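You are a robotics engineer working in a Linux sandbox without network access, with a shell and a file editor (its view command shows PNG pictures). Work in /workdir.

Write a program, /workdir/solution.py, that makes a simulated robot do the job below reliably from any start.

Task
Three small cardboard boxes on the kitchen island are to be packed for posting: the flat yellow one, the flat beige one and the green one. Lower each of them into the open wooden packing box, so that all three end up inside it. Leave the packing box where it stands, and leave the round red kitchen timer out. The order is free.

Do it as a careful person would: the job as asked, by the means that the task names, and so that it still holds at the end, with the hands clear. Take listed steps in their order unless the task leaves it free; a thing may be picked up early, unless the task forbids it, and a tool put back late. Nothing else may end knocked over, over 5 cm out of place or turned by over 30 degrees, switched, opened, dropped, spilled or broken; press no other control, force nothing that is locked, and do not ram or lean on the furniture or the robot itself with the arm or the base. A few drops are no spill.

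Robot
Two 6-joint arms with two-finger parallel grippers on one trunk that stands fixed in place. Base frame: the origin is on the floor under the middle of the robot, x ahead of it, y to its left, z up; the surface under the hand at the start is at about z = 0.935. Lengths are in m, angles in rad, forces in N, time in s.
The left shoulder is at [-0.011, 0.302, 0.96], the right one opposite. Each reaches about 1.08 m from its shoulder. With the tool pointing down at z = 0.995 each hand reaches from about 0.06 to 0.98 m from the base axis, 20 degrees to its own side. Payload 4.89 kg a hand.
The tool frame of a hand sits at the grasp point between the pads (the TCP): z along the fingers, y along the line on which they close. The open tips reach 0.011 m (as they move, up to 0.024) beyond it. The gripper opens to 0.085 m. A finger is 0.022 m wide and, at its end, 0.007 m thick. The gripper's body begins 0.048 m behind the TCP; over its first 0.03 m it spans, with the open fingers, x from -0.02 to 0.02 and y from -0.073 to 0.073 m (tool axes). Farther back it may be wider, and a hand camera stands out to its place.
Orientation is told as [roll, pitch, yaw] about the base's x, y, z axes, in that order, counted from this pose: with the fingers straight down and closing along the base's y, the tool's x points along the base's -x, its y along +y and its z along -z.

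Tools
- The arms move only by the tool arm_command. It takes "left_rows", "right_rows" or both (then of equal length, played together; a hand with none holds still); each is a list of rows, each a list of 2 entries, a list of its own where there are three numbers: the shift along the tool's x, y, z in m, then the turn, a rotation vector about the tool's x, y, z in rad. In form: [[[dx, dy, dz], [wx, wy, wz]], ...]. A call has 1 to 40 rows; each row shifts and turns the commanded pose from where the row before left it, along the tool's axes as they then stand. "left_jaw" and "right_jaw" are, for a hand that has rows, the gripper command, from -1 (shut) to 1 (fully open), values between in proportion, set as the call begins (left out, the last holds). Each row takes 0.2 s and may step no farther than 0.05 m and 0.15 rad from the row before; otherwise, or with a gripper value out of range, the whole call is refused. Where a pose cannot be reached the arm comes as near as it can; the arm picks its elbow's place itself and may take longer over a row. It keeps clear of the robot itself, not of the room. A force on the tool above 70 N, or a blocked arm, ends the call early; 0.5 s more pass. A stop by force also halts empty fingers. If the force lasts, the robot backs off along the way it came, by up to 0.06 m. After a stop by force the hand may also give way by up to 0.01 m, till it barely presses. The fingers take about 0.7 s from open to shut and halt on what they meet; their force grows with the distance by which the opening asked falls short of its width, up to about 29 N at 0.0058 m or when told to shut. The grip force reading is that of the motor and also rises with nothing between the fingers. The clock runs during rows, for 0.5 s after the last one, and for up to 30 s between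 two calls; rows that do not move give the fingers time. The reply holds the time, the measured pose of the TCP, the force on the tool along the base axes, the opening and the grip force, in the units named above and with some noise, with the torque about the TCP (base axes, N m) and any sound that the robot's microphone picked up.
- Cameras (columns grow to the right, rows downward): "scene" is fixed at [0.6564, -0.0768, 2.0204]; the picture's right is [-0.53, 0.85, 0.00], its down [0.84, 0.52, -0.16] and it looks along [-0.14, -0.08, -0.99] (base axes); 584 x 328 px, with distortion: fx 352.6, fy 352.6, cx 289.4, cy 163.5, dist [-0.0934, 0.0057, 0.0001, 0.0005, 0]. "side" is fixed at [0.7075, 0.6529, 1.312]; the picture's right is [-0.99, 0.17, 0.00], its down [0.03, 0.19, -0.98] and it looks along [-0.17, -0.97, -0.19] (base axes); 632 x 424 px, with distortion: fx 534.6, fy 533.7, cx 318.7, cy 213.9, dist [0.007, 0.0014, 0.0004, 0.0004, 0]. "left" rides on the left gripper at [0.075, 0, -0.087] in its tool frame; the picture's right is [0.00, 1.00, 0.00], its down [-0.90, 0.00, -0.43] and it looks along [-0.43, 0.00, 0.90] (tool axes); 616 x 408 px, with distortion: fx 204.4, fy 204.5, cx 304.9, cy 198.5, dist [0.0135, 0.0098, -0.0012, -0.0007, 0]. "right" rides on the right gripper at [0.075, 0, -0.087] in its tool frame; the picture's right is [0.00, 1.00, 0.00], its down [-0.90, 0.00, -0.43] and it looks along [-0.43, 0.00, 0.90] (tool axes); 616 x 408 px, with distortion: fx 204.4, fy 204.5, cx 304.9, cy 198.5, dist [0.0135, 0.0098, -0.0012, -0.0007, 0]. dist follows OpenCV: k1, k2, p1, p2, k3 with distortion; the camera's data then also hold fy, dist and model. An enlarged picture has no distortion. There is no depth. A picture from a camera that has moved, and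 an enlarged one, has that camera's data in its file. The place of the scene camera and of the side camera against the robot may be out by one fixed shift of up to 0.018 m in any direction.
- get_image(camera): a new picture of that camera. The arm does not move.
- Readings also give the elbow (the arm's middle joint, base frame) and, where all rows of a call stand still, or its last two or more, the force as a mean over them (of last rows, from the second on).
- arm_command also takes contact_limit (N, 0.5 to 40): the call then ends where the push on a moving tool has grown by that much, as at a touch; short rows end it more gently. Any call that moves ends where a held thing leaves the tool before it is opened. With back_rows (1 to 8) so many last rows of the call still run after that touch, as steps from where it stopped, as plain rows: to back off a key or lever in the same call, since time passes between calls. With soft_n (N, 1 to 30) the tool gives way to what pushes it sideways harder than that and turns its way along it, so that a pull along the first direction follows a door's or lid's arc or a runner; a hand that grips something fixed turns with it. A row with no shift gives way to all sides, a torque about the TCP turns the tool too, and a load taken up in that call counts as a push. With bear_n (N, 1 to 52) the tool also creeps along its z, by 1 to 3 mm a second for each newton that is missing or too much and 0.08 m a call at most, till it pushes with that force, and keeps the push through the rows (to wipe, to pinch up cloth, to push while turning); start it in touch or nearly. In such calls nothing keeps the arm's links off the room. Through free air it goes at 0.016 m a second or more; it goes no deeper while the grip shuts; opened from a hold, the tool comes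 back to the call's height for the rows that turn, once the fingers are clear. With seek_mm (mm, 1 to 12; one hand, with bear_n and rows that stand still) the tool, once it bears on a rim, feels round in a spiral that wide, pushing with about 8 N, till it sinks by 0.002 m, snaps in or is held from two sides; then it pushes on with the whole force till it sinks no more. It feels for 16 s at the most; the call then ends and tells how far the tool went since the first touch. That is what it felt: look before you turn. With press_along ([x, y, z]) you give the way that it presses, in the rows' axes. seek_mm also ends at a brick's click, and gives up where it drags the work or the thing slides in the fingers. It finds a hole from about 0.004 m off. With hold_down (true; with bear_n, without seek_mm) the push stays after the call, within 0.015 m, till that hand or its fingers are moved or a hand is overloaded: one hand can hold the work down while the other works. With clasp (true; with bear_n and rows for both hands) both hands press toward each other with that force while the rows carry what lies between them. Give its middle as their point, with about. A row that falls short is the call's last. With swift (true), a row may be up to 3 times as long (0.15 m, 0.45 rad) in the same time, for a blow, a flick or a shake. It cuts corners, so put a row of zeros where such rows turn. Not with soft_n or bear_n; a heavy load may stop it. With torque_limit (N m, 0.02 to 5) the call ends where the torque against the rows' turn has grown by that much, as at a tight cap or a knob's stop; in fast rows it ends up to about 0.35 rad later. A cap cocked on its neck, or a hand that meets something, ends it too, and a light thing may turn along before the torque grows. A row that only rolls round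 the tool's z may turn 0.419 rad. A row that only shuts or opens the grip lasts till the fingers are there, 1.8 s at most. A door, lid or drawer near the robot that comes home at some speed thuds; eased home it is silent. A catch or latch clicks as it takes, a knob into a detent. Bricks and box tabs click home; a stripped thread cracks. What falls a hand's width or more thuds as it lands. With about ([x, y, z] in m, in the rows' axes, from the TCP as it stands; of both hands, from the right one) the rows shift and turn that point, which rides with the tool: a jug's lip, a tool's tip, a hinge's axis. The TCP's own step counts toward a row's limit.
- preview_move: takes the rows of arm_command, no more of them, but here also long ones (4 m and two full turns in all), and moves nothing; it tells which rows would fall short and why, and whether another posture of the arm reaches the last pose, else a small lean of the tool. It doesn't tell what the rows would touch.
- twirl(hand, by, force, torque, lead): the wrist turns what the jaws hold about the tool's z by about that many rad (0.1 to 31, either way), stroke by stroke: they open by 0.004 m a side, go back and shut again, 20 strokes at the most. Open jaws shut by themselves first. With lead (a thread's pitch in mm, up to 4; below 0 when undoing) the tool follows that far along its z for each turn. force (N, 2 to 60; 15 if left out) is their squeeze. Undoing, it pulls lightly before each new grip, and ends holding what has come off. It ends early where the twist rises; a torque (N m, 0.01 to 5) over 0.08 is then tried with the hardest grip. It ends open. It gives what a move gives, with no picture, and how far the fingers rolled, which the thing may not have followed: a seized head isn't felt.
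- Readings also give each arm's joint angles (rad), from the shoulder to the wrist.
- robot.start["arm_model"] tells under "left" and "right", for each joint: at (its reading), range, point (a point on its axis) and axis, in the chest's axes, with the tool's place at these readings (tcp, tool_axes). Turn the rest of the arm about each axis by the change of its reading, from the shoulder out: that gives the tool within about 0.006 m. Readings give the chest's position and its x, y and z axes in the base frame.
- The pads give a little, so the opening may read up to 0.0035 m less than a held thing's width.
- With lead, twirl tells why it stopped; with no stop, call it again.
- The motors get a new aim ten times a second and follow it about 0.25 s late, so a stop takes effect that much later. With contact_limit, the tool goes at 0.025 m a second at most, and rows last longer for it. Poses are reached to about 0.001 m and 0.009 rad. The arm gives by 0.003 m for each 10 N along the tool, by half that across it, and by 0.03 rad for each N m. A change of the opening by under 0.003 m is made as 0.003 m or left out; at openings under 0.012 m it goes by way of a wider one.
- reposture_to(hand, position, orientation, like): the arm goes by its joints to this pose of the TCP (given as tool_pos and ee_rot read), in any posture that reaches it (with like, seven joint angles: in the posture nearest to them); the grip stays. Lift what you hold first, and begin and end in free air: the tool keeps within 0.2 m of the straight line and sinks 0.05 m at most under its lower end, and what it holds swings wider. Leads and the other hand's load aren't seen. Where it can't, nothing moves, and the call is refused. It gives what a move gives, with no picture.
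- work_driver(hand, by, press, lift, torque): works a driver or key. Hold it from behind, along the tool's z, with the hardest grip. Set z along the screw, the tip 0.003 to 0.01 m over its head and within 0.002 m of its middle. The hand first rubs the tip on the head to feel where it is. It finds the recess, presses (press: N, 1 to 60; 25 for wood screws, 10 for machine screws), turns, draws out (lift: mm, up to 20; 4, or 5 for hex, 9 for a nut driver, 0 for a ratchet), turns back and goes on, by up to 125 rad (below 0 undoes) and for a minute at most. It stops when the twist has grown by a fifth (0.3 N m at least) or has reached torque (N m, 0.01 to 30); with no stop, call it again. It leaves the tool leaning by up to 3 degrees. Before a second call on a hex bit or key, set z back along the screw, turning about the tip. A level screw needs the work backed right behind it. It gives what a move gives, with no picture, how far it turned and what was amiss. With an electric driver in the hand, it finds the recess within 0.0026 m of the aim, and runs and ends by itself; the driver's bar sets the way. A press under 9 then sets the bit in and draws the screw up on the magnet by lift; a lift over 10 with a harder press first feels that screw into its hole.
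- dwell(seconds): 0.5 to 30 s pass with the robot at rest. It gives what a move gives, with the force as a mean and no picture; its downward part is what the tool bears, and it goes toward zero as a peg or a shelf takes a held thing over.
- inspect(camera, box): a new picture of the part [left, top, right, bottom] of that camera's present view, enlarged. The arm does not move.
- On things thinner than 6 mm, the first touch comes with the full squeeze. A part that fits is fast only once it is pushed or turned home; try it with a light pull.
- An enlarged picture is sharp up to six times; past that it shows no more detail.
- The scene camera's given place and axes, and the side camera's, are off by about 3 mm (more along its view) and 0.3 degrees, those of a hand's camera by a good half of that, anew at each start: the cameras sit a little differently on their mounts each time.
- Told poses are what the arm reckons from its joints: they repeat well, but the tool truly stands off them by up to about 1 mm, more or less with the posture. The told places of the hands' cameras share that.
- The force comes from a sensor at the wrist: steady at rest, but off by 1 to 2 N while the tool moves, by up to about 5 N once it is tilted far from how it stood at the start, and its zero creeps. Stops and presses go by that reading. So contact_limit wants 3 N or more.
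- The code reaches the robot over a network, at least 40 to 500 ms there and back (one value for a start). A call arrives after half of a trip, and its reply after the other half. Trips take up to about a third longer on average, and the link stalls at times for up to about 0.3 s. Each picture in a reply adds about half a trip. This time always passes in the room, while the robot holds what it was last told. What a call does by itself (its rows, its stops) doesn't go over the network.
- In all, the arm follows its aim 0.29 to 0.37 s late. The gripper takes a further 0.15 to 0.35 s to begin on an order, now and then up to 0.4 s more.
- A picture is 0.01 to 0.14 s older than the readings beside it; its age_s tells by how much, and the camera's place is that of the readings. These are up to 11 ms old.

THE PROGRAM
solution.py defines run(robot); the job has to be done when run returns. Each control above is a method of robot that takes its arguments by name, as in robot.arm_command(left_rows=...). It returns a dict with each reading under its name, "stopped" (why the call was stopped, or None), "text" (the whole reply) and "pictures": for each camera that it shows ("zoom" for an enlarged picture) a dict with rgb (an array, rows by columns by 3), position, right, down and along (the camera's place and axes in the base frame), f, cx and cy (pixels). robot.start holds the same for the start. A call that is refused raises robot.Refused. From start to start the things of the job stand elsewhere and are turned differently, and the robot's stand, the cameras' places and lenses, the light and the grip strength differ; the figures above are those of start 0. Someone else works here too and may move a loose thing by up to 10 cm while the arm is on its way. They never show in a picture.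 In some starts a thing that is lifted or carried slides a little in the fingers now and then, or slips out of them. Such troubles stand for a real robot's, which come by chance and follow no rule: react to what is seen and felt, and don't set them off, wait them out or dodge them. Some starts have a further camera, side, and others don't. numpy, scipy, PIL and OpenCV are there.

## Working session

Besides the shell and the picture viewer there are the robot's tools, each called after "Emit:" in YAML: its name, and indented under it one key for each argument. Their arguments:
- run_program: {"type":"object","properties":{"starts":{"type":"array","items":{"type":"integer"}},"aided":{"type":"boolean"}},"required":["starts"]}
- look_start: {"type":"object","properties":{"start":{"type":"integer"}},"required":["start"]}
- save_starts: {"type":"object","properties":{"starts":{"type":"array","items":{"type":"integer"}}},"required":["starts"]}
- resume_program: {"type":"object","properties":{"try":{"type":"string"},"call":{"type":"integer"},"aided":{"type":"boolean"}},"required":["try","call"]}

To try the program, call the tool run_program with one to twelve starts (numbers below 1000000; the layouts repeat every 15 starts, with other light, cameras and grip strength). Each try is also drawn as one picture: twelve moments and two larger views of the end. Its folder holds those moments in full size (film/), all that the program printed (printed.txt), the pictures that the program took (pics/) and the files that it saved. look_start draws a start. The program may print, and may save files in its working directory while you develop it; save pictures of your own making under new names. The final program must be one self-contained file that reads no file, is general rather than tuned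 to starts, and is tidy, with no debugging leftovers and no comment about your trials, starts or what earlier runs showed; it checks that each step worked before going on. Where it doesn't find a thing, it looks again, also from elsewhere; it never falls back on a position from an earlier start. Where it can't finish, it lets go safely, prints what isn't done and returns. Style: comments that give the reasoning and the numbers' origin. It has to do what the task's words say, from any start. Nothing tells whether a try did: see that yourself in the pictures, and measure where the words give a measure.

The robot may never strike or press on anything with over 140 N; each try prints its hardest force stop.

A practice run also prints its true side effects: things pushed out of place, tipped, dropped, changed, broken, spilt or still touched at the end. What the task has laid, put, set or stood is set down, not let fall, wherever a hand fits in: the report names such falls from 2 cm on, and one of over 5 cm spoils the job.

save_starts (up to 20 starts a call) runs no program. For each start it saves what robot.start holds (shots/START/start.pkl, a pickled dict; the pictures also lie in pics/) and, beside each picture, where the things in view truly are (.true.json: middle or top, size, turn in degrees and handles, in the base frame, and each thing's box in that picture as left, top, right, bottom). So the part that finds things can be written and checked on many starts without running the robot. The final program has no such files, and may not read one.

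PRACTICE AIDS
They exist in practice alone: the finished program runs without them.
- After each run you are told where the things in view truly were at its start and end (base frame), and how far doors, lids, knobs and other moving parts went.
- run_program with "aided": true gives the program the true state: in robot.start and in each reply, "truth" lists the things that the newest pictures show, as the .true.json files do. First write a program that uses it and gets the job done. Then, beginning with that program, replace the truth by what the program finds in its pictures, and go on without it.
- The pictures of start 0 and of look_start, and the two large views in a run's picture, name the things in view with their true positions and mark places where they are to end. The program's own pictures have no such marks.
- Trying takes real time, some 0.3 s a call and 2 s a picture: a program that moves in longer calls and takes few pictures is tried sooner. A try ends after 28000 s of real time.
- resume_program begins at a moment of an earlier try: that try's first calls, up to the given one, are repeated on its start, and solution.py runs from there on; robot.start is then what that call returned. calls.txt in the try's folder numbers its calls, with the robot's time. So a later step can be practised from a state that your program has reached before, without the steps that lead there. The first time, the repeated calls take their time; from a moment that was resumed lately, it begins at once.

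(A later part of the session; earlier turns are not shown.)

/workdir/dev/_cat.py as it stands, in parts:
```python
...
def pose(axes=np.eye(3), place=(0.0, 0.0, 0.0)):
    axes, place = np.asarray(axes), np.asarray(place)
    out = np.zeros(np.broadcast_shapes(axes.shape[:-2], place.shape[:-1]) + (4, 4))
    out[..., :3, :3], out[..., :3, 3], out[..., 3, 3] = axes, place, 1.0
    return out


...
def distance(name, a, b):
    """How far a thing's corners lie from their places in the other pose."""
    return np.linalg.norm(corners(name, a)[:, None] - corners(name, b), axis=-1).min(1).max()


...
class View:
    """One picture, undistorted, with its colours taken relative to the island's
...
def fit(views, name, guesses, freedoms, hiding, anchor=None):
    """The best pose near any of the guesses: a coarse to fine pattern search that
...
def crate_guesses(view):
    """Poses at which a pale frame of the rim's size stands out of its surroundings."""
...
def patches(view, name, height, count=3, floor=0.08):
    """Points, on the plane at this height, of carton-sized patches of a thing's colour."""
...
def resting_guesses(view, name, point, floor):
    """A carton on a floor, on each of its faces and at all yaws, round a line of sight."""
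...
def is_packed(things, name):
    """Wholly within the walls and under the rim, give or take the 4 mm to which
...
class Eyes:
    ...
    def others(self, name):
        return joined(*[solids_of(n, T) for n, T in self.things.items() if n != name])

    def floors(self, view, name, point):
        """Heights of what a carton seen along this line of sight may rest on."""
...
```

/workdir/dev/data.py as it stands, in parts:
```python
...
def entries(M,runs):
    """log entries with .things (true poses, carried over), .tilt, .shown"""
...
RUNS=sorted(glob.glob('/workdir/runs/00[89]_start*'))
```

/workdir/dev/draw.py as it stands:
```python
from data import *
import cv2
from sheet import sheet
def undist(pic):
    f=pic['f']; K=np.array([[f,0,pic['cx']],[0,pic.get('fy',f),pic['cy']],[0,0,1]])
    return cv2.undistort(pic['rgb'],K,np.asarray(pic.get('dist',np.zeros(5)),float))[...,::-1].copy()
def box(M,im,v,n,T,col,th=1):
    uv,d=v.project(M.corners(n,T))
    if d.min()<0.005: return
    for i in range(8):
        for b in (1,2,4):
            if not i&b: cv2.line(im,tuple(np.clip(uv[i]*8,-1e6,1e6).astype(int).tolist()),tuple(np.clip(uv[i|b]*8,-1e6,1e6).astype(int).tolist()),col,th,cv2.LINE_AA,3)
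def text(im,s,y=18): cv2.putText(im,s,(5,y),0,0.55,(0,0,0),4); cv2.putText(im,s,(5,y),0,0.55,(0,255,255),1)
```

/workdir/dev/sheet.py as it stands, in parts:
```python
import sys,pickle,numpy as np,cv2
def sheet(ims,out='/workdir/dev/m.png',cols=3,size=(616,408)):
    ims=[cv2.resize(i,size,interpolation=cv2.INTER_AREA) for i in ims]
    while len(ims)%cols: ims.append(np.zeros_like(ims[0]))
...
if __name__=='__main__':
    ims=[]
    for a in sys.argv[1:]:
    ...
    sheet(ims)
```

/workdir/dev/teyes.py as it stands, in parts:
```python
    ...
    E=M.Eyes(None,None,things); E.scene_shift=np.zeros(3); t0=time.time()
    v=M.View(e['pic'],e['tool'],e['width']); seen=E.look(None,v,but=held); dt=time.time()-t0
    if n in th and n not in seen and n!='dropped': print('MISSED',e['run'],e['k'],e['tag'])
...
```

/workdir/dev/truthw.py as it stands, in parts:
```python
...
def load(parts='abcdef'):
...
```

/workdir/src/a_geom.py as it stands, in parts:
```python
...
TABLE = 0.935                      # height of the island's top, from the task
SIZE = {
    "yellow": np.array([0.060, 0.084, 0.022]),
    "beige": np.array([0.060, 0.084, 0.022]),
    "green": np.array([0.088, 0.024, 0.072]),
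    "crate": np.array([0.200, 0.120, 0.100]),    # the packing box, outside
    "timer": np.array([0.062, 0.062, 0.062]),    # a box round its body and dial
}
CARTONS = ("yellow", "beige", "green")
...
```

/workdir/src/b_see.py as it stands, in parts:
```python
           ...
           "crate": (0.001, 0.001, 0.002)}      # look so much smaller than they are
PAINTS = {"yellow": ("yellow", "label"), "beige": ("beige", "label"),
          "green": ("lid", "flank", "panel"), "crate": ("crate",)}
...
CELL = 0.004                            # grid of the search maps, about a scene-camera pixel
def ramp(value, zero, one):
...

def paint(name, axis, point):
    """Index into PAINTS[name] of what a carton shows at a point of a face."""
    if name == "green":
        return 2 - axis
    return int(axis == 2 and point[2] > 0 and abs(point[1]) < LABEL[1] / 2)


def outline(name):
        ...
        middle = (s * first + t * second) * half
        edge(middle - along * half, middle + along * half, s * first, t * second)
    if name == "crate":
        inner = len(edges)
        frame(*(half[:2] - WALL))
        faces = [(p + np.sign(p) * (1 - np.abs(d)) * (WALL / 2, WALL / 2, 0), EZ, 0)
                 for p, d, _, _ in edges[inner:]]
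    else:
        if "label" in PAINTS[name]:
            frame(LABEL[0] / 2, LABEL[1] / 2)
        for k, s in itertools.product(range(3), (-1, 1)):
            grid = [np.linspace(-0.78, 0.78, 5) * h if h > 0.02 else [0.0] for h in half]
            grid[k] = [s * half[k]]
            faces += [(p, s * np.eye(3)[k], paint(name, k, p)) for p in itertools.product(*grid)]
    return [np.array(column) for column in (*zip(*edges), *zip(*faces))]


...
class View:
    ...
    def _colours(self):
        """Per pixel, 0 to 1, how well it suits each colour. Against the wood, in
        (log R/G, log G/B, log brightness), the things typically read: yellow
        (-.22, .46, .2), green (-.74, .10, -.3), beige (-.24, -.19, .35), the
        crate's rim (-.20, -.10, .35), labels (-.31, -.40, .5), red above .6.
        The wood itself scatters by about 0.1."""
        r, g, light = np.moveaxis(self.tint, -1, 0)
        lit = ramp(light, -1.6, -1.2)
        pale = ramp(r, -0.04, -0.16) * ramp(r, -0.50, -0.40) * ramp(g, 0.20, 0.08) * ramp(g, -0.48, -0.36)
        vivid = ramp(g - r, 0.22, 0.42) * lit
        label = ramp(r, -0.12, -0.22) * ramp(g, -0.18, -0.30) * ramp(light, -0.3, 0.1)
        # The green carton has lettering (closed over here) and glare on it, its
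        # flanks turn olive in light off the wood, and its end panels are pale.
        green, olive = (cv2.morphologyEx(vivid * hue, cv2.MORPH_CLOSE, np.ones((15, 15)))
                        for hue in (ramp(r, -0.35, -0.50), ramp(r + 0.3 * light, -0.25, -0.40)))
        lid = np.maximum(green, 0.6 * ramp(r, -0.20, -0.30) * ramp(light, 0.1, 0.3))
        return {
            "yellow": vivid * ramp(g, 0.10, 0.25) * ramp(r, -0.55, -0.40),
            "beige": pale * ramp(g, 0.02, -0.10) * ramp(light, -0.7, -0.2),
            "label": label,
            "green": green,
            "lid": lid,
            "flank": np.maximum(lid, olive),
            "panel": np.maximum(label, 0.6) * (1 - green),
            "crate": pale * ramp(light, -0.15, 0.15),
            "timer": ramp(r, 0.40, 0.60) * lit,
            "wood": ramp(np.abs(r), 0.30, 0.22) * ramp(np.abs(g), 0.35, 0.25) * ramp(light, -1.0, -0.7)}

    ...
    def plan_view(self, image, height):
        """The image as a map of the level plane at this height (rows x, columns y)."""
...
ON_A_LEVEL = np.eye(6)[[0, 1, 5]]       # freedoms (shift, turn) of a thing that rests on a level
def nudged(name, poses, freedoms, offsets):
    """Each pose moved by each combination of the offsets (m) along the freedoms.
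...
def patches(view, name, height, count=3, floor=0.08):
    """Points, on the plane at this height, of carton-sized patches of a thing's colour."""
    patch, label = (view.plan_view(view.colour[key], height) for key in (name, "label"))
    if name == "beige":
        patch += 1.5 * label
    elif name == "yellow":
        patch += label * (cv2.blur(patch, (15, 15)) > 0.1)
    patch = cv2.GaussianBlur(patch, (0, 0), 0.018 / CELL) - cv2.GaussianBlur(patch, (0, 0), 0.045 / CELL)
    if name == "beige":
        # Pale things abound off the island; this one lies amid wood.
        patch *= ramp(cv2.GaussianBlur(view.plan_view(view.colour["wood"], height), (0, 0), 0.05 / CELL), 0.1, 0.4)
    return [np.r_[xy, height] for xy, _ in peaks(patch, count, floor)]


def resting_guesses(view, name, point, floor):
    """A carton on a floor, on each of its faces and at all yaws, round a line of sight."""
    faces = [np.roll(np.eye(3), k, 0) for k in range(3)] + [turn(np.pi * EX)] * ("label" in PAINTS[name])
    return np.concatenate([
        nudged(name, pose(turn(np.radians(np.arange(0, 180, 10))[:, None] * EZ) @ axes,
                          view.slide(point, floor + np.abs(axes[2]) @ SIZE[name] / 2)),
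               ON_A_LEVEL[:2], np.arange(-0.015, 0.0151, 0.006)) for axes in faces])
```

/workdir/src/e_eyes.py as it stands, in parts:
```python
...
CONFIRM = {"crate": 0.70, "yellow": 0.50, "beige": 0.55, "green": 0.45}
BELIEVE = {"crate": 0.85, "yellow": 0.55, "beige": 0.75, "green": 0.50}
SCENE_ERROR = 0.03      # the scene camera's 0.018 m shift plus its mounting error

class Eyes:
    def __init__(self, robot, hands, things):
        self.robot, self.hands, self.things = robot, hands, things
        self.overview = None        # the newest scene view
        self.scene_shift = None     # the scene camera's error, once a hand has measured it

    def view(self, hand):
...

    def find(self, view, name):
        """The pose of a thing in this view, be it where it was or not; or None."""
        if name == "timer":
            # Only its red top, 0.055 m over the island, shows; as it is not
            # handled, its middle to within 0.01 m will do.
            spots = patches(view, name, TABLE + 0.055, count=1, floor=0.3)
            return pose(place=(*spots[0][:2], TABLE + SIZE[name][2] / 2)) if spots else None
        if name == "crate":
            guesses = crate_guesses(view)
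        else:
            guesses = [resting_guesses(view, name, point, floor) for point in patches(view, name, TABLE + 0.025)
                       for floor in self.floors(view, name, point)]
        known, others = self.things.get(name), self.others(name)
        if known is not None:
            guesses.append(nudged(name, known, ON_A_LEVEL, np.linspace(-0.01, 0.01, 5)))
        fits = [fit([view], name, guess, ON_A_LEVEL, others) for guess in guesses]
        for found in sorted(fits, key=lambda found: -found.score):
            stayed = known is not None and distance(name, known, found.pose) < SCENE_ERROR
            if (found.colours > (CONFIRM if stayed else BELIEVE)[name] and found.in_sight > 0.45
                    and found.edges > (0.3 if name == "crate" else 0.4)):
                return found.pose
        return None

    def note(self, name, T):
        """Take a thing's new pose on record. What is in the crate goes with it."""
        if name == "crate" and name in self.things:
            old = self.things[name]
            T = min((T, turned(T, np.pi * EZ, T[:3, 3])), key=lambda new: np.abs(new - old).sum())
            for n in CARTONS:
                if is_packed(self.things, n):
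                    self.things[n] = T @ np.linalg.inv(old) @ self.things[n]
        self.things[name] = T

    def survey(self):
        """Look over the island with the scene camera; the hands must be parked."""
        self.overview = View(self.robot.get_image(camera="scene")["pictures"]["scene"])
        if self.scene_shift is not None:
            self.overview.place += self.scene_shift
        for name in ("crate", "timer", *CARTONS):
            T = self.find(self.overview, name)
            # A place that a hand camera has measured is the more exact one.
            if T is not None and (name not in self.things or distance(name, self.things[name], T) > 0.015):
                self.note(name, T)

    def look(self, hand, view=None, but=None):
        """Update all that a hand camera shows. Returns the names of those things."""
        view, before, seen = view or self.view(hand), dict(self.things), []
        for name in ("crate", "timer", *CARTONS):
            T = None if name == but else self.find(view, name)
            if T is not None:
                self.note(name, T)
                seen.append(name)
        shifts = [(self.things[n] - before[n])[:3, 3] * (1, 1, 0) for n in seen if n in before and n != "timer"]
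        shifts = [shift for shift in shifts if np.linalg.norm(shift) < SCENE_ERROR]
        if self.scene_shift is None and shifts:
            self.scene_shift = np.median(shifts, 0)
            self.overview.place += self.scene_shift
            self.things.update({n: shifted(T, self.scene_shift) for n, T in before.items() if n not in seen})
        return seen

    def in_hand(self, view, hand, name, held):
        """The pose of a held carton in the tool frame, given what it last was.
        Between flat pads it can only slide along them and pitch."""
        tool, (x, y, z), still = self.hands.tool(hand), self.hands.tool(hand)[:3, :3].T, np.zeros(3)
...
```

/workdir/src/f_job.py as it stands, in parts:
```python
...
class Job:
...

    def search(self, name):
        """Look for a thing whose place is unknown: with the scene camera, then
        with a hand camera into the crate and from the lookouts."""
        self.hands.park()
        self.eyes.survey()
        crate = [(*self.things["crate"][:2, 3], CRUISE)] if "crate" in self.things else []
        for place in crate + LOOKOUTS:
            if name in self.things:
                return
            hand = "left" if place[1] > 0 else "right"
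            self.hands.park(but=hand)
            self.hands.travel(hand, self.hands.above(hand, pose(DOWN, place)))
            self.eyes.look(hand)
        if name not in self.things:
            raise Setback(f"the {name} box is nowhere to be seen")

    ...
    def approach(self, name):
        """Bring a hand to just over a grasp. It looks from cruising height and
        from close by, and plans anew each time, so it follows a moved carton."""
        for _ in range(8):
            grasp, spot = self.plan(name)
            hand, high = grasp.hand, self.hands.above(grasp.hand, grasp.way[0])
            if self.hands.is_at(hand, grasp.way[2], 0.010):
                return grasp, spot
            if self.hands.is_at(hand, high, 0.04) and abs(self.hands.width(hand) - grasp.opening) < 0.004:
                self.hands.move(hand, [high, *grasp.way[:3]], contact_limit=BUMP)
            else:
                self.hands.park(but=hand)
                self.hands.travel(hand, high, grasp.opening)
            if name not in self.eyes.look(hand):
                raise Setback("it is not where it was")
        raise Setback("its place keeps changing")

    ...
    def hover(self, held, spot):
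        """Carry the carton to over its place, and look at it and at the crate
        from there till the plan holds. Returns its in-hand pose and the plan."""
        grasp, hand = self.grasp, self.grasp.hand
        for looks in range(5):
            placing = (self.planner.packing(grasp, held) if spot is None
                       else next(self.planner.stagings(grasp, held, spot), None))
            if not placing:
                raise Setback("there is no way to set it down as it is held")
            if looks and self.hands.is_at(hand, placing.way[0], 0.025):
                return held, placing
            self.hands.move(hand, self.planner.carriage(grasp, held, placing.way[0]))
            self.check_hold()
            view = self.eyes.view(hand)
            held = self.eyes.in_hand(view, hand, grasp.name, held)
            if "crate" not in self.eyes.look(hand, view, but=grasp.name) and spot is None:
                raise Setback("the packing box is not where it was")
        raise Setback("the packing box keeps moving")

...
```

View /workdir/dev/m.png

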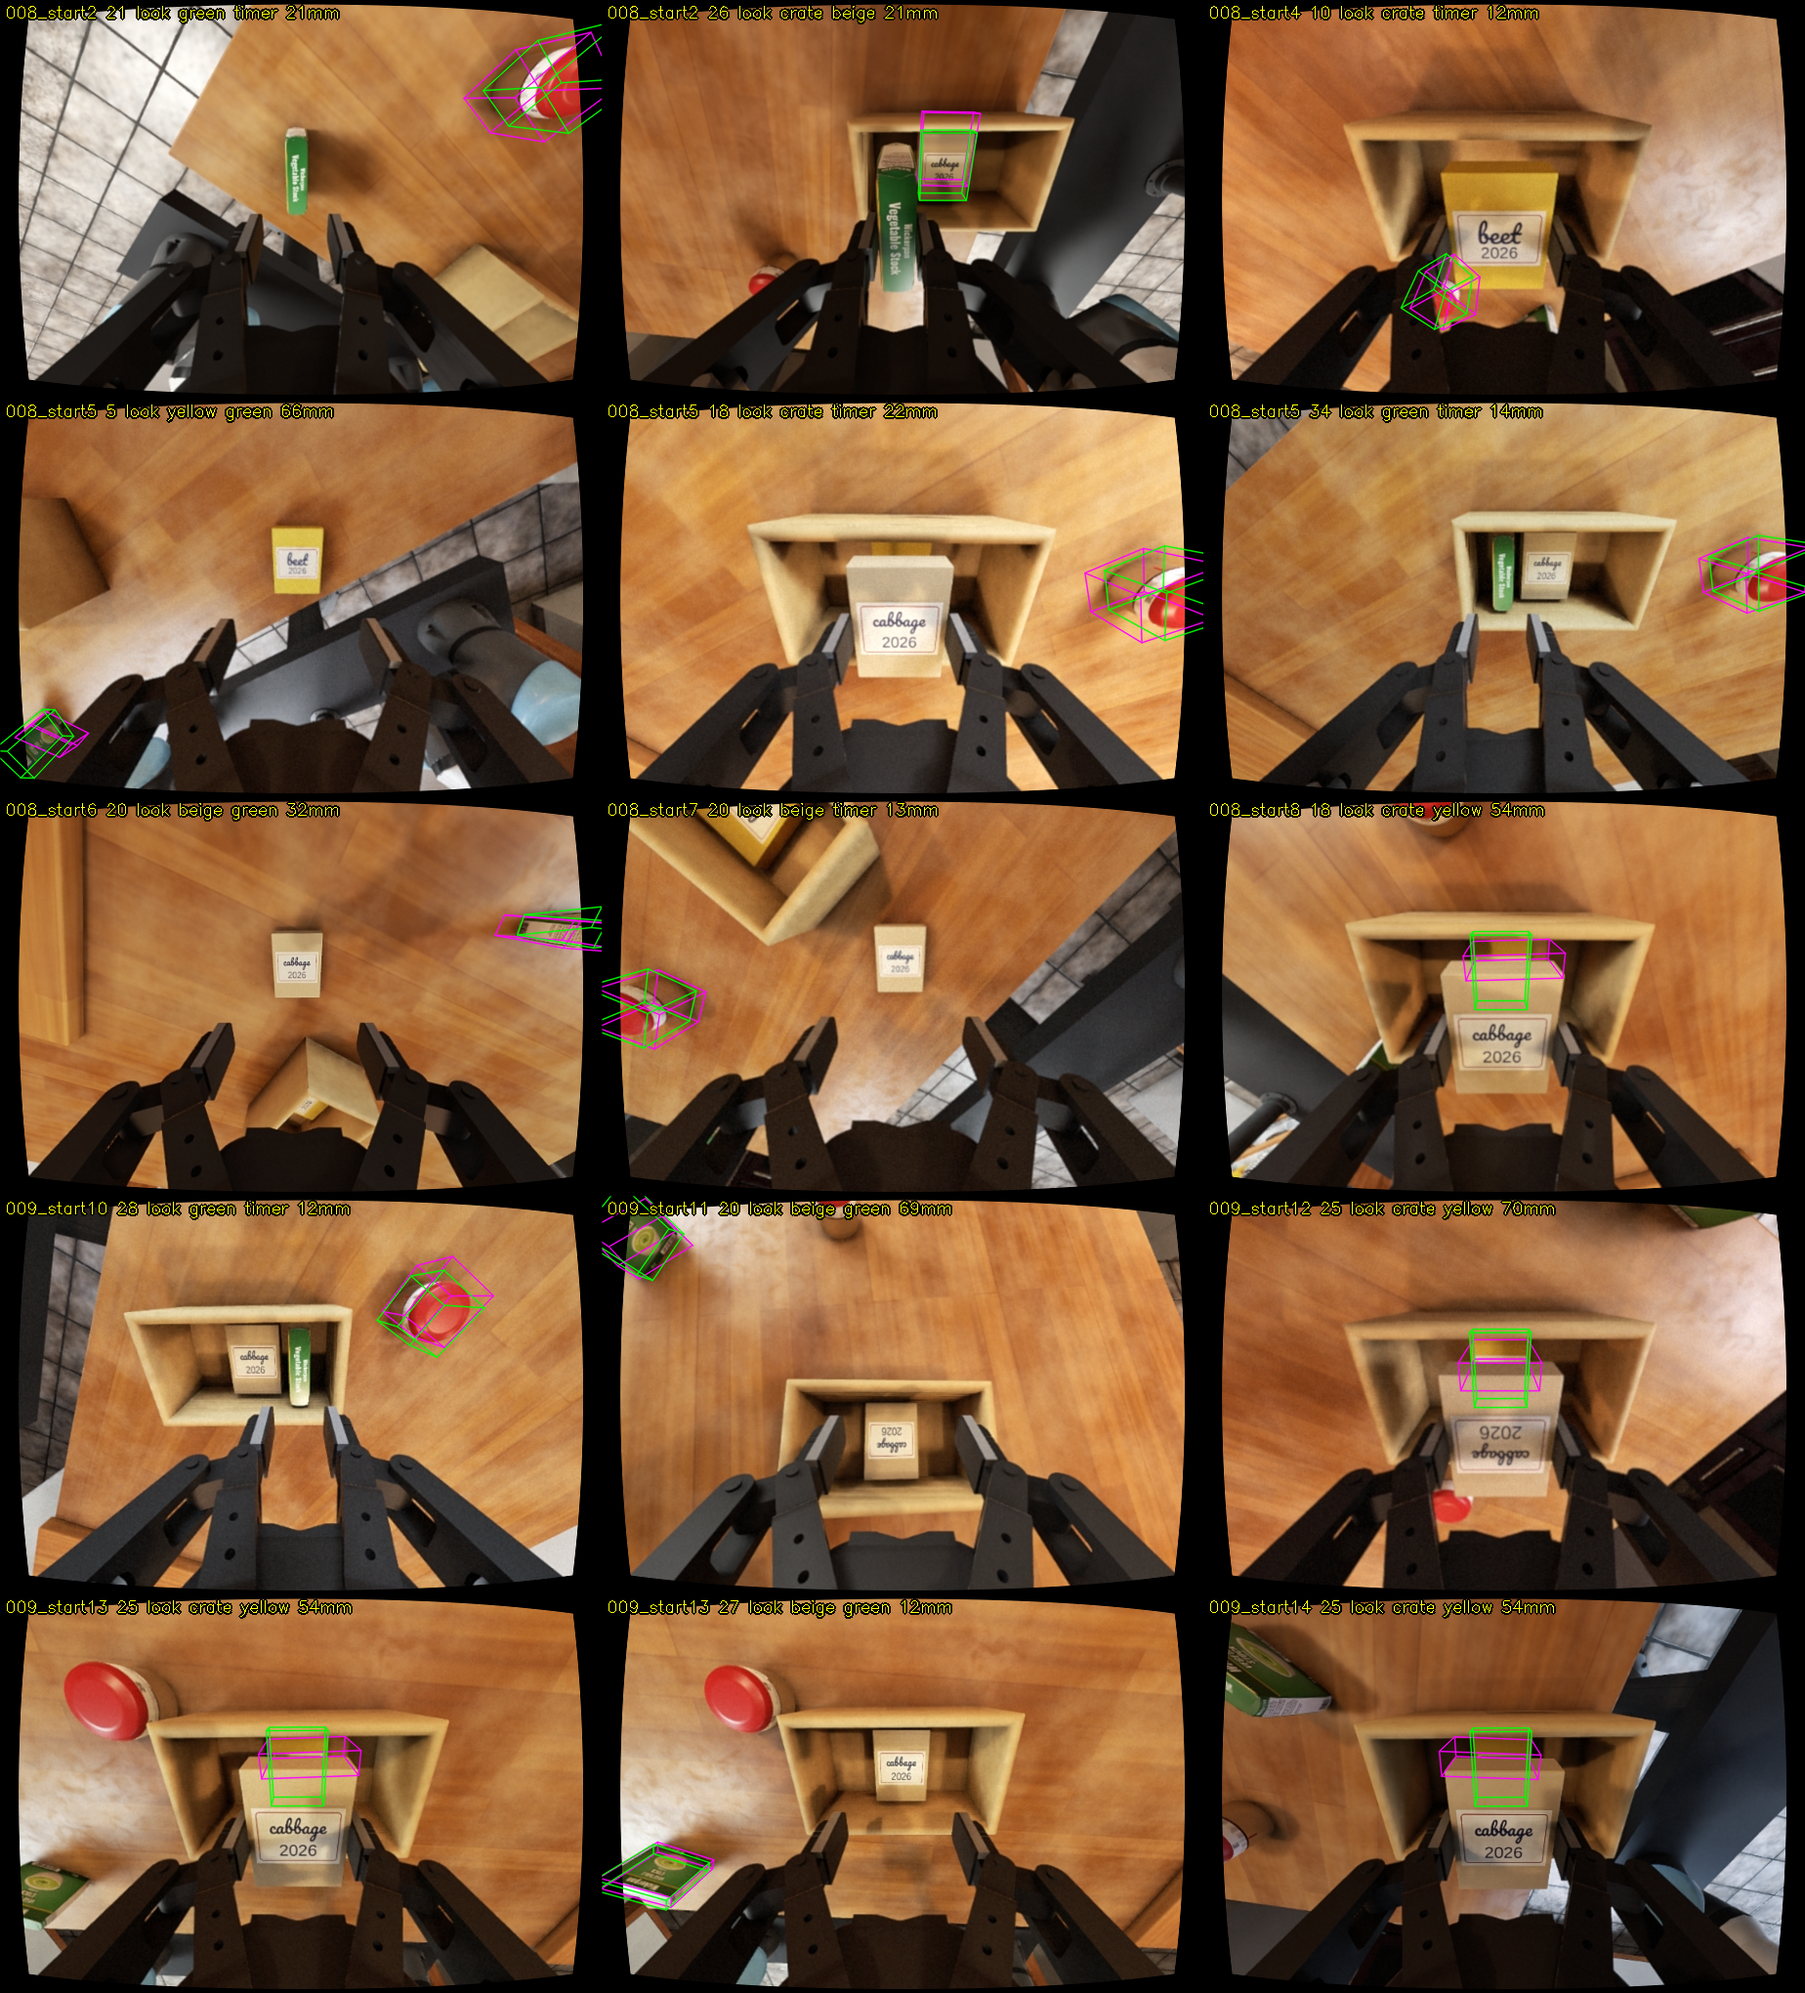

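```bash
cd /workdir; ls src; wc -l src/*
```

```text
a_geom.py
b_see.py
c_plan.py
d_hands.py
e_eyes.py
f_job.py
  254 src/a_geom.py
  280 src/b_see.py
  265 src/c_plan.py
   97 src/d_hands.py
  113 src/e_eyes.py
  189 src/f_job.py
 1198 total
```

```bash
cd /workdir/dev; cat > tfalse.py <<'E'
# what is "found" in each view when the thing's place is unknown: the worst false fits
from draw import *
M=load(); bad=[]; n=sys.argv[1]; good=[]
for e in entries(M,RUNS):
    kind,_,tgt=e['tag'].partition(' ')
    if kind not in('look','survey') or tgt=='crate': continue
    th=e['things']; things={a:T for a,T in th.items() if a!=n}
    E=M.Eyes(None,None,things); v=M.View(e['pic'],e['tool'],e['width']); others=E.others(n)
    gs=M.crate_guesses(v) if n=='crate' else [M.resting_guesses(v,n,p,fl) for p in M.patches(v,n,0.96) for fl in E.floors(v,n,p)]
    for g in gs:
        f=M.fit([v],n,g,M.ON_A_LEVEL,others); d=np.linalg.norm((f.pose-th[n])[:3,3])
        if f.in_sight<0.45: continue
        if d>0.05:
            bad.append((f.colours+f.edges,e,f)); 
        elif M.distance(n,f.pose,th[n])<0.01+0.02*(e['cam']=='scene'): good.append((f.edges,f.colours,f.in_sight))
    bad=sorted(bad,key=lambda b:-b[0])[:12]
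ims=[]
for _,e,f in bad:
    v=M.View(e['pic'],e['tool'],e['width']); msg=f"{e['run']} {e['k']} e{f.edges:.2f} c{f.colours:.2f} s{f.in_sight:.2f} up{f.pose[2,:3].round()}"; print(msg)
    im=undist(e['pic']); box(M,im,v,n,f.pose,(255,0,255)); text(im,msg); ims.append(im)
print(np.percentile(good,[0,2,10,50],0).round(2)); sheet(ims)
E
python3 tfalse.py beige
```

```text
009_start12 18 e0.62 c0.78 s0.71 up[0. 1. 0.]
008_start6 0 e0.61 c0.77 s1.00 up[0. 1. 0.]
009_start11 13 e0.66 c0.71 s0.59 up[0. 0. 1.]
008_start6 0 e0.57 c0.79 s0.83 up[0. 1. 0.]
009_start12 18 e0.70 c0.65 s0.58 up[ 0.  0. -1.]
008_start3 0 e0.67 c0.68 s0.83 up[0. 1. 0.]
008_start4 0 e0.58 c0.77 s0.73 up[0. 1. 0.]
008_start3 0 e0.68 c0.66 s1.00 up[0. 1. 0.]
009_start14 18 e0.69 c0.64 s0.54 up[ 0.  0. -1.]
009_start13 10 e0.73 c0.56 s0.84 up[0. 0. 1.]
008_start6 25 e0.64 c0.64 s0.75 up[ 0.  0. -1.]
008_start2 5 e0.72 c0.57 s0.86 up[0. 0. 1.]
[[0.43 0.34 0.46]
 [0.45 0.65 0.5 ]
 [0.54 0.78 0.65]
 [0.61 0.92 0.94]]
```

View /workdir/dev/m.png

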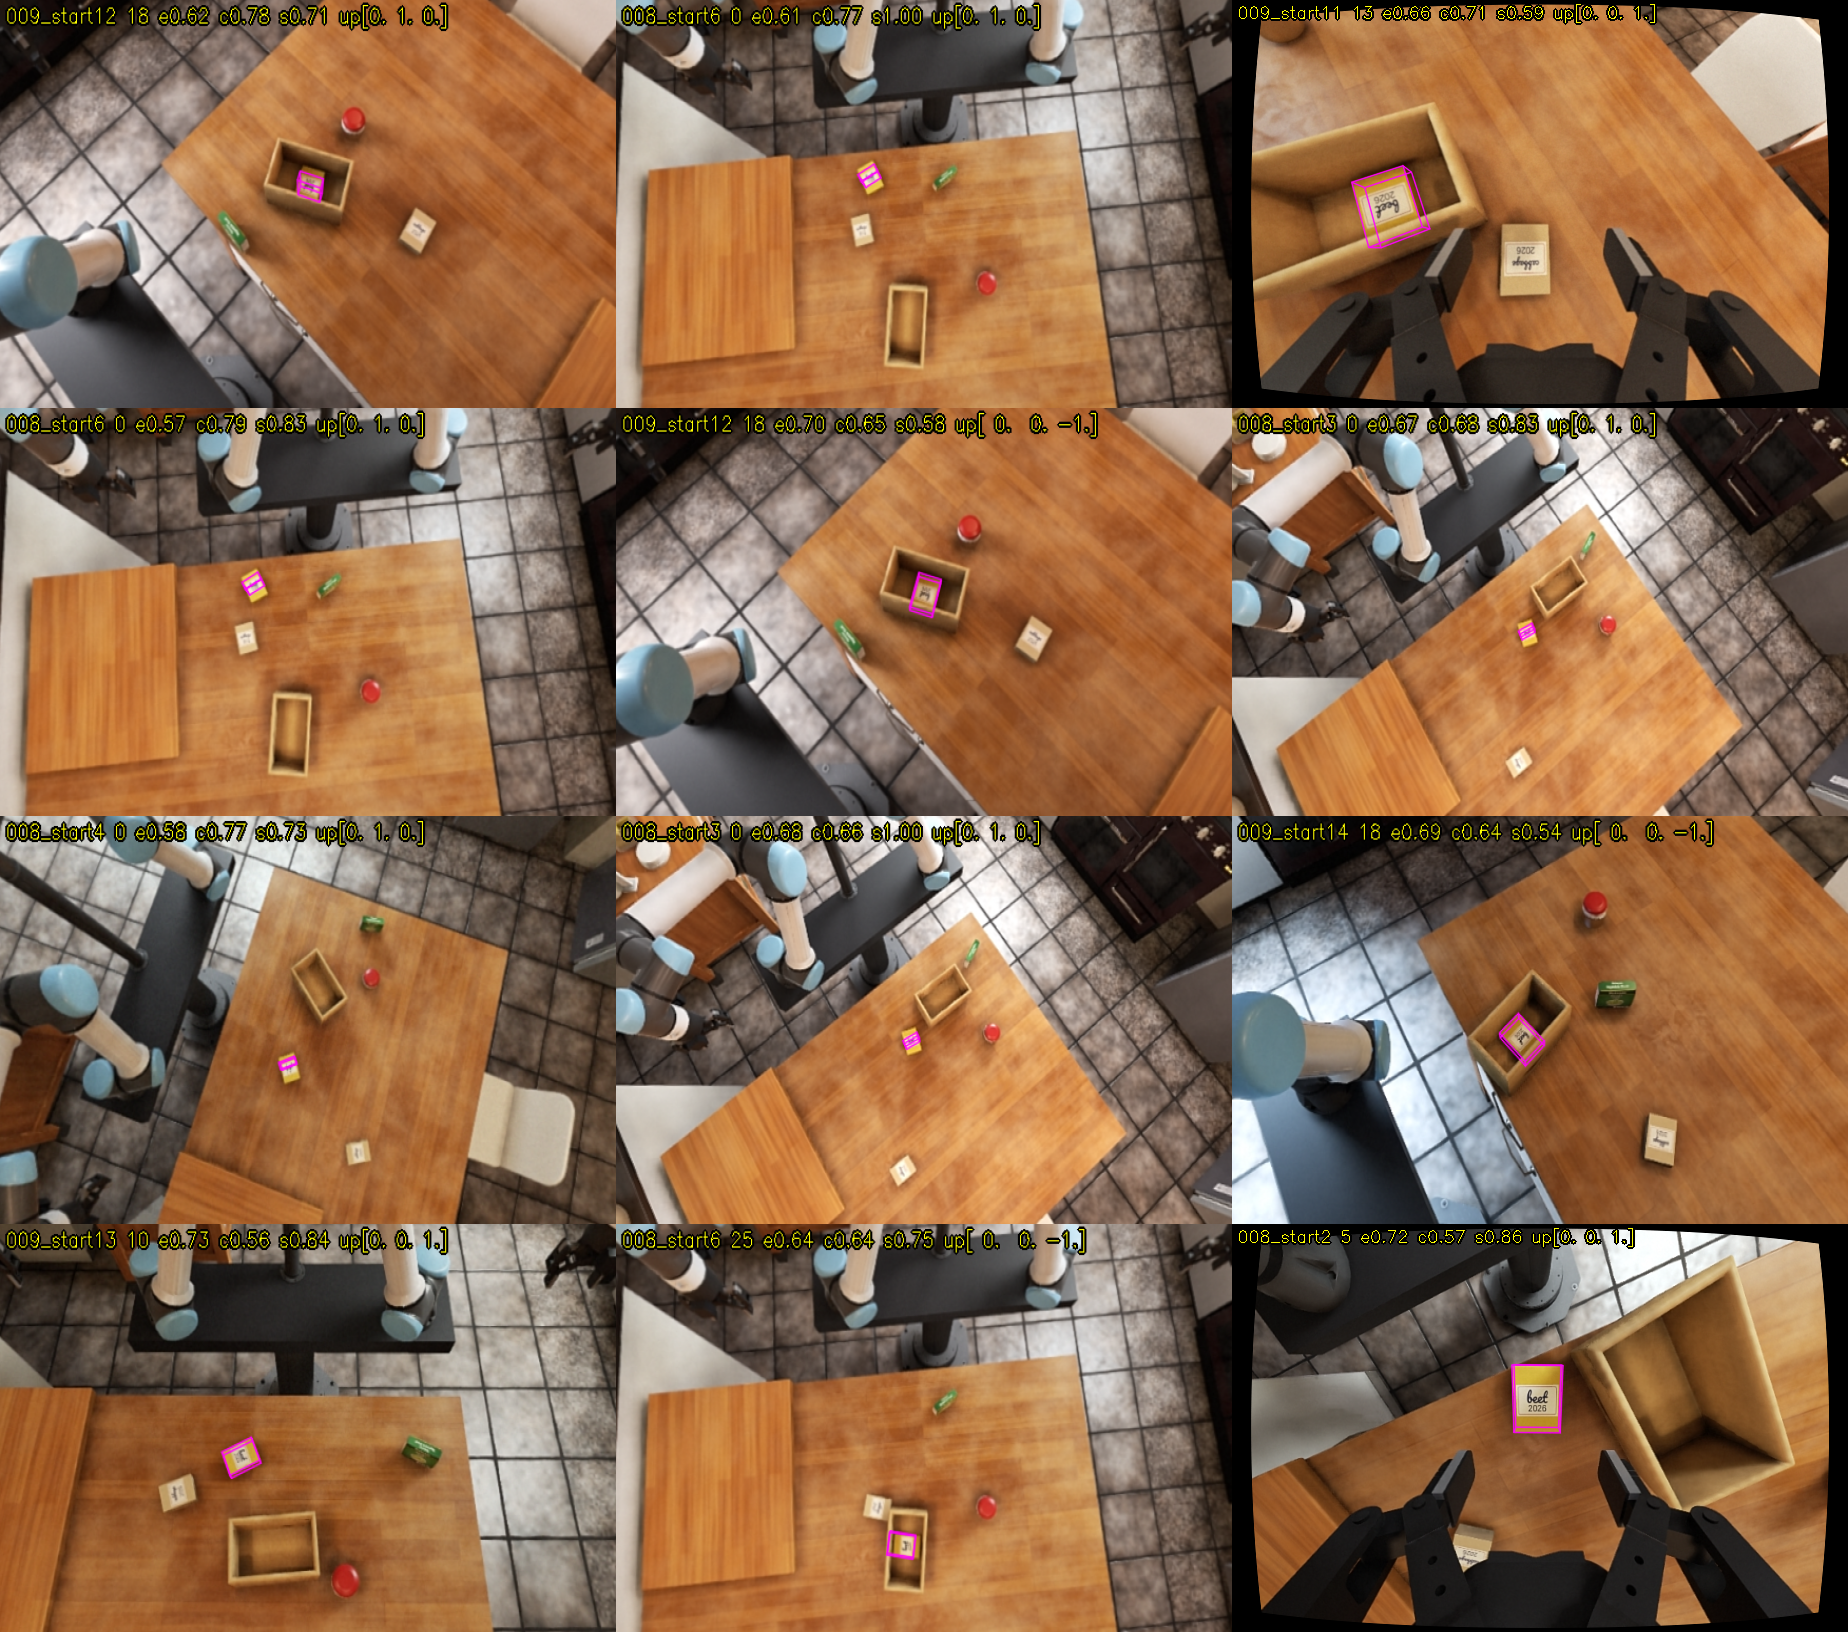

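```bash
cd /workdir; python3 - <<'E'
s=open('src/b_see.py').read()
s=s.replace('''PAINTS = {"yellow": ("yellow", "label"), "beige": ("beige", "label"),''','''PAINTS = {"yellow": ("yellow", "yellow label"), "beige": ("beige", "beige label"),''')
s=s.replace('''        if "label" in PAINTS[name]:
            frame''','''        if name != "green":
            frame''').replace('''* ("label" in PAINTS[name])''','''* (name != "green")''')
s=s.replace('''        green, olive = (cv2.morphologyEx(vivid * hue, cv2.MORPH_CLOSE, np.ones((15, 15)))
                        for hue in (ramp(r, -0.35, -0.50), ramp(r + 0.3 * light, -0.25, -0.40)))
''','''        green = closed(vivid * ramp(r, -0.35, -0.50), 15)
        olive = closed(vivid * ramp(r + 0.3 * light, -0.25, -0.40), 15)
''')
s=s.replace('''        return {
            "yellow": vivid * ramp(g, 0.10, 0.25) * ramp(r, -0.55, -0.40),
            "beige": pale * ramp(g, 0.02, -0.10) * ramp(light, -0.7, -0.2),
            "label": label,
''','''        # The flat cartons' labels look alike; one with yellow on both sides of it
        # (0.055 m spans a label, not a carton) is the yellow carton's.
        yellow = vivid * ramp(g, 0.10, 0.25) * ramp(r, -0.55, -0.40)
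        amid_yellow = closed(yellow, 0.055 * self.f[0] / max(self.place[2] - TABLE - 0.025, 0.08))
        return {
            "yellow": yellow,
            "yellow label": label,
            "beige": pale * ramp(g, 0.02, -0.10) * ramp(light, -0.7, -0.2) * (1 - amid_yellow),
            "beige label": label * (1 - amid_yellow),
''')
s=s.replace('''def paint(name''','''def closed(image, pixels):
    """The image with gaps narrower than this filled."""
    return cv2.morphologyEx(image, cv2.MORPH_CLOSE, np.ones((int(pixels) | 1,) * 2))


def paint(name''')
s=s.replace('''    patch, label = (view.plan_view(view.colour[key], height) for key in (name, "label"))
    if name == "beige":
        patch += 1.5 * label
    elif name == "yellow":
        patch += label * (cv2.blur(patch, (15, 15)) > 0.1)
''','''    patch = view.plan_view(view.colour[name], height)
    if name == "beige":
        patch += 1.5 * view.plan_view(view.colour["beige label"], height)
    elif name == "yellow":
        patch = closed(patch, 0.055 / CELL)
''')
open('src/b_see.py','w').write(s)

s=open('src/e_eyes.py').read()
a=s.index("    def find(self"); b=s.index("    def note(self")
s=s[:a]+'''    def find(self, view, name, in_sight=0.45):
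        """The pose of a thing in this view, be it where it was or not; or None."""
        if name == "timer":
            # Only its red top, 0.055 m over the island, shows; as it is not
            # handled, its middle to within 0.01 m will do.
            spots = patches(view, name, TABLE + 0.055, count=1, floor=0.3)
            return pose(place=(*spots[0][:2], TABLE + SIZE[name][2] / 2)) if spots else None
        if name == "crate":
            guesses = crate_guesses(view)
        else:
            guesses = [resting_guesses(view, name, point, floor) for point in patches(view, name, TABLE + 0.025)
                       for floor in self.floors(view, name, point)]
        known, others = self.things.get(name), self.others(name)
        if known is not None:
            guesses.append(nudged(name, known, ON_A_LEVEL, np.linspace(-0.01, 0.01, 5)))
        fits = [fit([view], name, guess, ON_A_LEVEL, others) for guess in guesses]
        for found in sorted(fits, key=lambda found: -found.score):
            stayed = known is not None and distance(name, known, found.pose) < SCENE_ERROR
            if (found.colours > (CONFIRM if stayed else BELIEVE)[name] and found.in_sight > in_sight
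                    and found.edges > (0.3 if name == "crate" else 0.4)):
                return found.pose
        return None

'''+s[b:]
a=s.index("    def survey(self"); b=s.index("        shifts = [(self")
s=s[:a]+'''    def survey(self):
        """Look over the island with the scene camera; the hands must be parked."""
        self.overview = View(self.robot.get_image(camera="scene")["pictures"]["scene"])
        if self.scene_shift is not None:
            self.overview.place += self.scene_shift
        for name in THINGS:
            T = self.find(self.overview, name)
            # Where a thing has stayed, a hand camera's measure of it is the better one.
            if T is not None and (name not in self.things
                                  or np.linalg.norm((T - self.things[name])[:3, 3]) > SCENE_ERROR):
                self.note(name, T)

    def look(self, view, target):
        """Update the target, the crate, and whatever may be in the hand's way, from
        a hand camera's view. Returns whether the target is seen."""
        before, seen = dict(self.things), []
        for name in sorted(THINGS, key=lambda n: (n != "crate", n != target)):
            if name in (target, "crate"):
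                T = self.find(view, name)
            elif name == self.carried or is_packed(self.things, name):
                continue
            else:
                # Far off or half hidden, a bystander is measured badly and matters little.
                T = self.find(view, name, in_sight=0.85)
                if T is not None and name in before and np.linalg.norm((T[:3, 3] - view.place)[:2]) > 0.2:
                    continue
            if T is not None:
                self.note(name, T)
                seen.append(name)
'''+s[b:]
s=s.replace("        return seen\n","        return target in seen\n")
s=s.replace('''        self.overview = None        # the newest scene view
''','''        self.carried = None         # the name of a carton that is in the hand
        self.overview = None        # the newest scene view
''')
s=s.replace('''SCENE_ERROR = 0.03 ''','''THINGS = ("crate", "timer", *CARTONS)       # what may hide or bear another comes first
SCENE_ERROR = 0.03 ''')
s=s.replace("def look(self, view, target):","def look(self, view, target, carried=None):").replace("self.carried or","carried or").replace("        self.carried = None         # the name of a carton that is in the hand\n","")
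open('src/e_eyes.py','w').write(s)

s=open('src/f_job.py').read()
s=s.replace('''            self.eyes.look(hand)
        if name not in self.things:''','''            self.look(hand, name)
        if name not in self.things:''')
s=s.replace("if name not in self.eyes.look(hand):","if not self.look(hand, name):")
s=s.replace('''if "crate" not in self.eyes.look(hand, view, but=grasp.name) and spot is None:''','''if not self.eyes.look(view, "crate", grasp.name) and spot is None:''')
s=s.replace("                self.eyes.look(hand)\n","                self.look(hand, name)\n")
s=s.replace('''    def search(self, name):''','''    def look(self, hand, name):
        return self.eyes.look(self.eyes.view(hand), name)

    def search(self, name):''')
open('src/f_job.py','w').write(s)
s=open('dev/teyes.py').read()
s=s.replace("seen=E.look(None,v,but=held); dt","old=dict(things)\n    if e['cam']=='scene' or n=='dropped':\n        things.clear()\n        for a in M.THINGS:\n            T=E.find(v,a,0.45 if e['cam']=='scene' else 0.85)\n            if T is not None: things[a]=T\n    else: E.look(v,n,held)\n    seen=[a for a in things if things[a] is not old.get(a) and not (a in M.CARTONS and a!=n and e['cam']!='scene' and M.is_packed(things,a))]; dt")
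open('dev/teyes.py','w').write(s)
E
sed -i 's/"timer": np.array(\[0.062, 0.062, 0.062\]),    # a box round its body and dial/"timer": np.array([0.072, 0.072, 0.062]),    # round its 0.062 m body, with a margin/' src/a_geom.py
cd dev; (python3 tfalse.py beige > /tmp/fb.txt; cp m.png m2.png) & python3 teyes.py; wait; cat /tmp/fb.txt
```

```text
008_start1 29 survey beige 33mm
008_start2 29 survey beige 44mm
008_start6 64 survey green 46mm
008_start8 29 survey beige 50mm
009_start10 28 look green timer 12mm
009_start12 17 look dropped yellow 19mm
009_start12 18 survey yellow 59mm
009_start14 36 survey green 32mm
(False, 'beige', False) 10 [[3.1, 3.5, 3.9], [0.8, 0.9, 1.1]]
(False, 'beige', True) 56 [[2.4, 3.8, 4.5], [0.9, 1.0, 1.2]]
(False, 'crate', False) 66 [[2.8, 4.5, 7.5], [0.9, 1.2, 1.5]]
(False, 'crate', True) 42 [[2.6, 4.2, 5.2], [0.5, 1.0, 1.0]]
(False, 'green', False) 7 [[3.9, 4.5, 4.8], [0.8, 0.9, 0.9]]
(False, 'green', True) 59 [[3.0, 4.0, 6.5], [0.6, 0.6, 1.0]]
(False, 'timer', False) 12 [[7.8, 10.4, 12.2], [0.7, 0.9, 1.2]]
(False, 'yellow', False) 5 [[1.7, 12.1, 18.9], [0.8, 0.8, 0.8]]
(False, 'yellow', True) 50 [[2.3, 3.7, 4.9], [1.0, 1.2, 1.5]]
(True, 'beige', False) 42 [[20.5, 27.1, 50.1], [0.8, 1.0, 1.1]]
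(True, 'crate', False) 43 [[10.4, 14.1, 23.6], [0.8, 1.0, 1.1]]
(True, 'green', False) 43 [[11.1, 20.4, 45.6], [0.8, 1.0, 1.1]]
(True, 'timer', False) 26 [[10.8, 18.0, 18.0], [0.8, 1.0, 1.1]]
(True, 'yellow', False) 22 [[9.8, 19.0, 58.8], [0.9, 1.0, 1.1]]
008_start6 28 e0.72 c0.55 s0.62 up[0. 0. 1.]
009_start11 5 e0.56 c0.71 s0.62 up[1. 0. 0.]
008_start7 35 e0.55 c0.70 s0.59 up[0. 1. 0.]
009_start14 0 e0.52 c0.70 s0.74 up[1. 0. 0.]
008_start7 36 e0.49 c0.72 s0.59 up[0. 1. 0.]
008_start7 6 e0.47 c0.73 s0.62 up[0. 1. 0.]
008_start2 29 e0.50 c0.69 s0.55 up[0. 1. 0.]
008_start2 0 e0.49 c0.70 s0.53 up[0. 1. 0.]
008_start2 6 e0.47 c0.71 s0.62 up[0. 1. 0.]
008_start2 21 e0.36 c0.81 s0.60 up[1. 0. 0.]
008_start7 34 e0.57 c0.55 s0.59 up[0. 1. 0.]
008_start2 6 e0.45 c0.64 s0.62 up[0. 1. 0.]
[[0.43 0.34 0.46]
 [0.45 0.65 0.5 ]
 [0.54 0.78 0.65]
 [0.61 0.92 0.94]]
```

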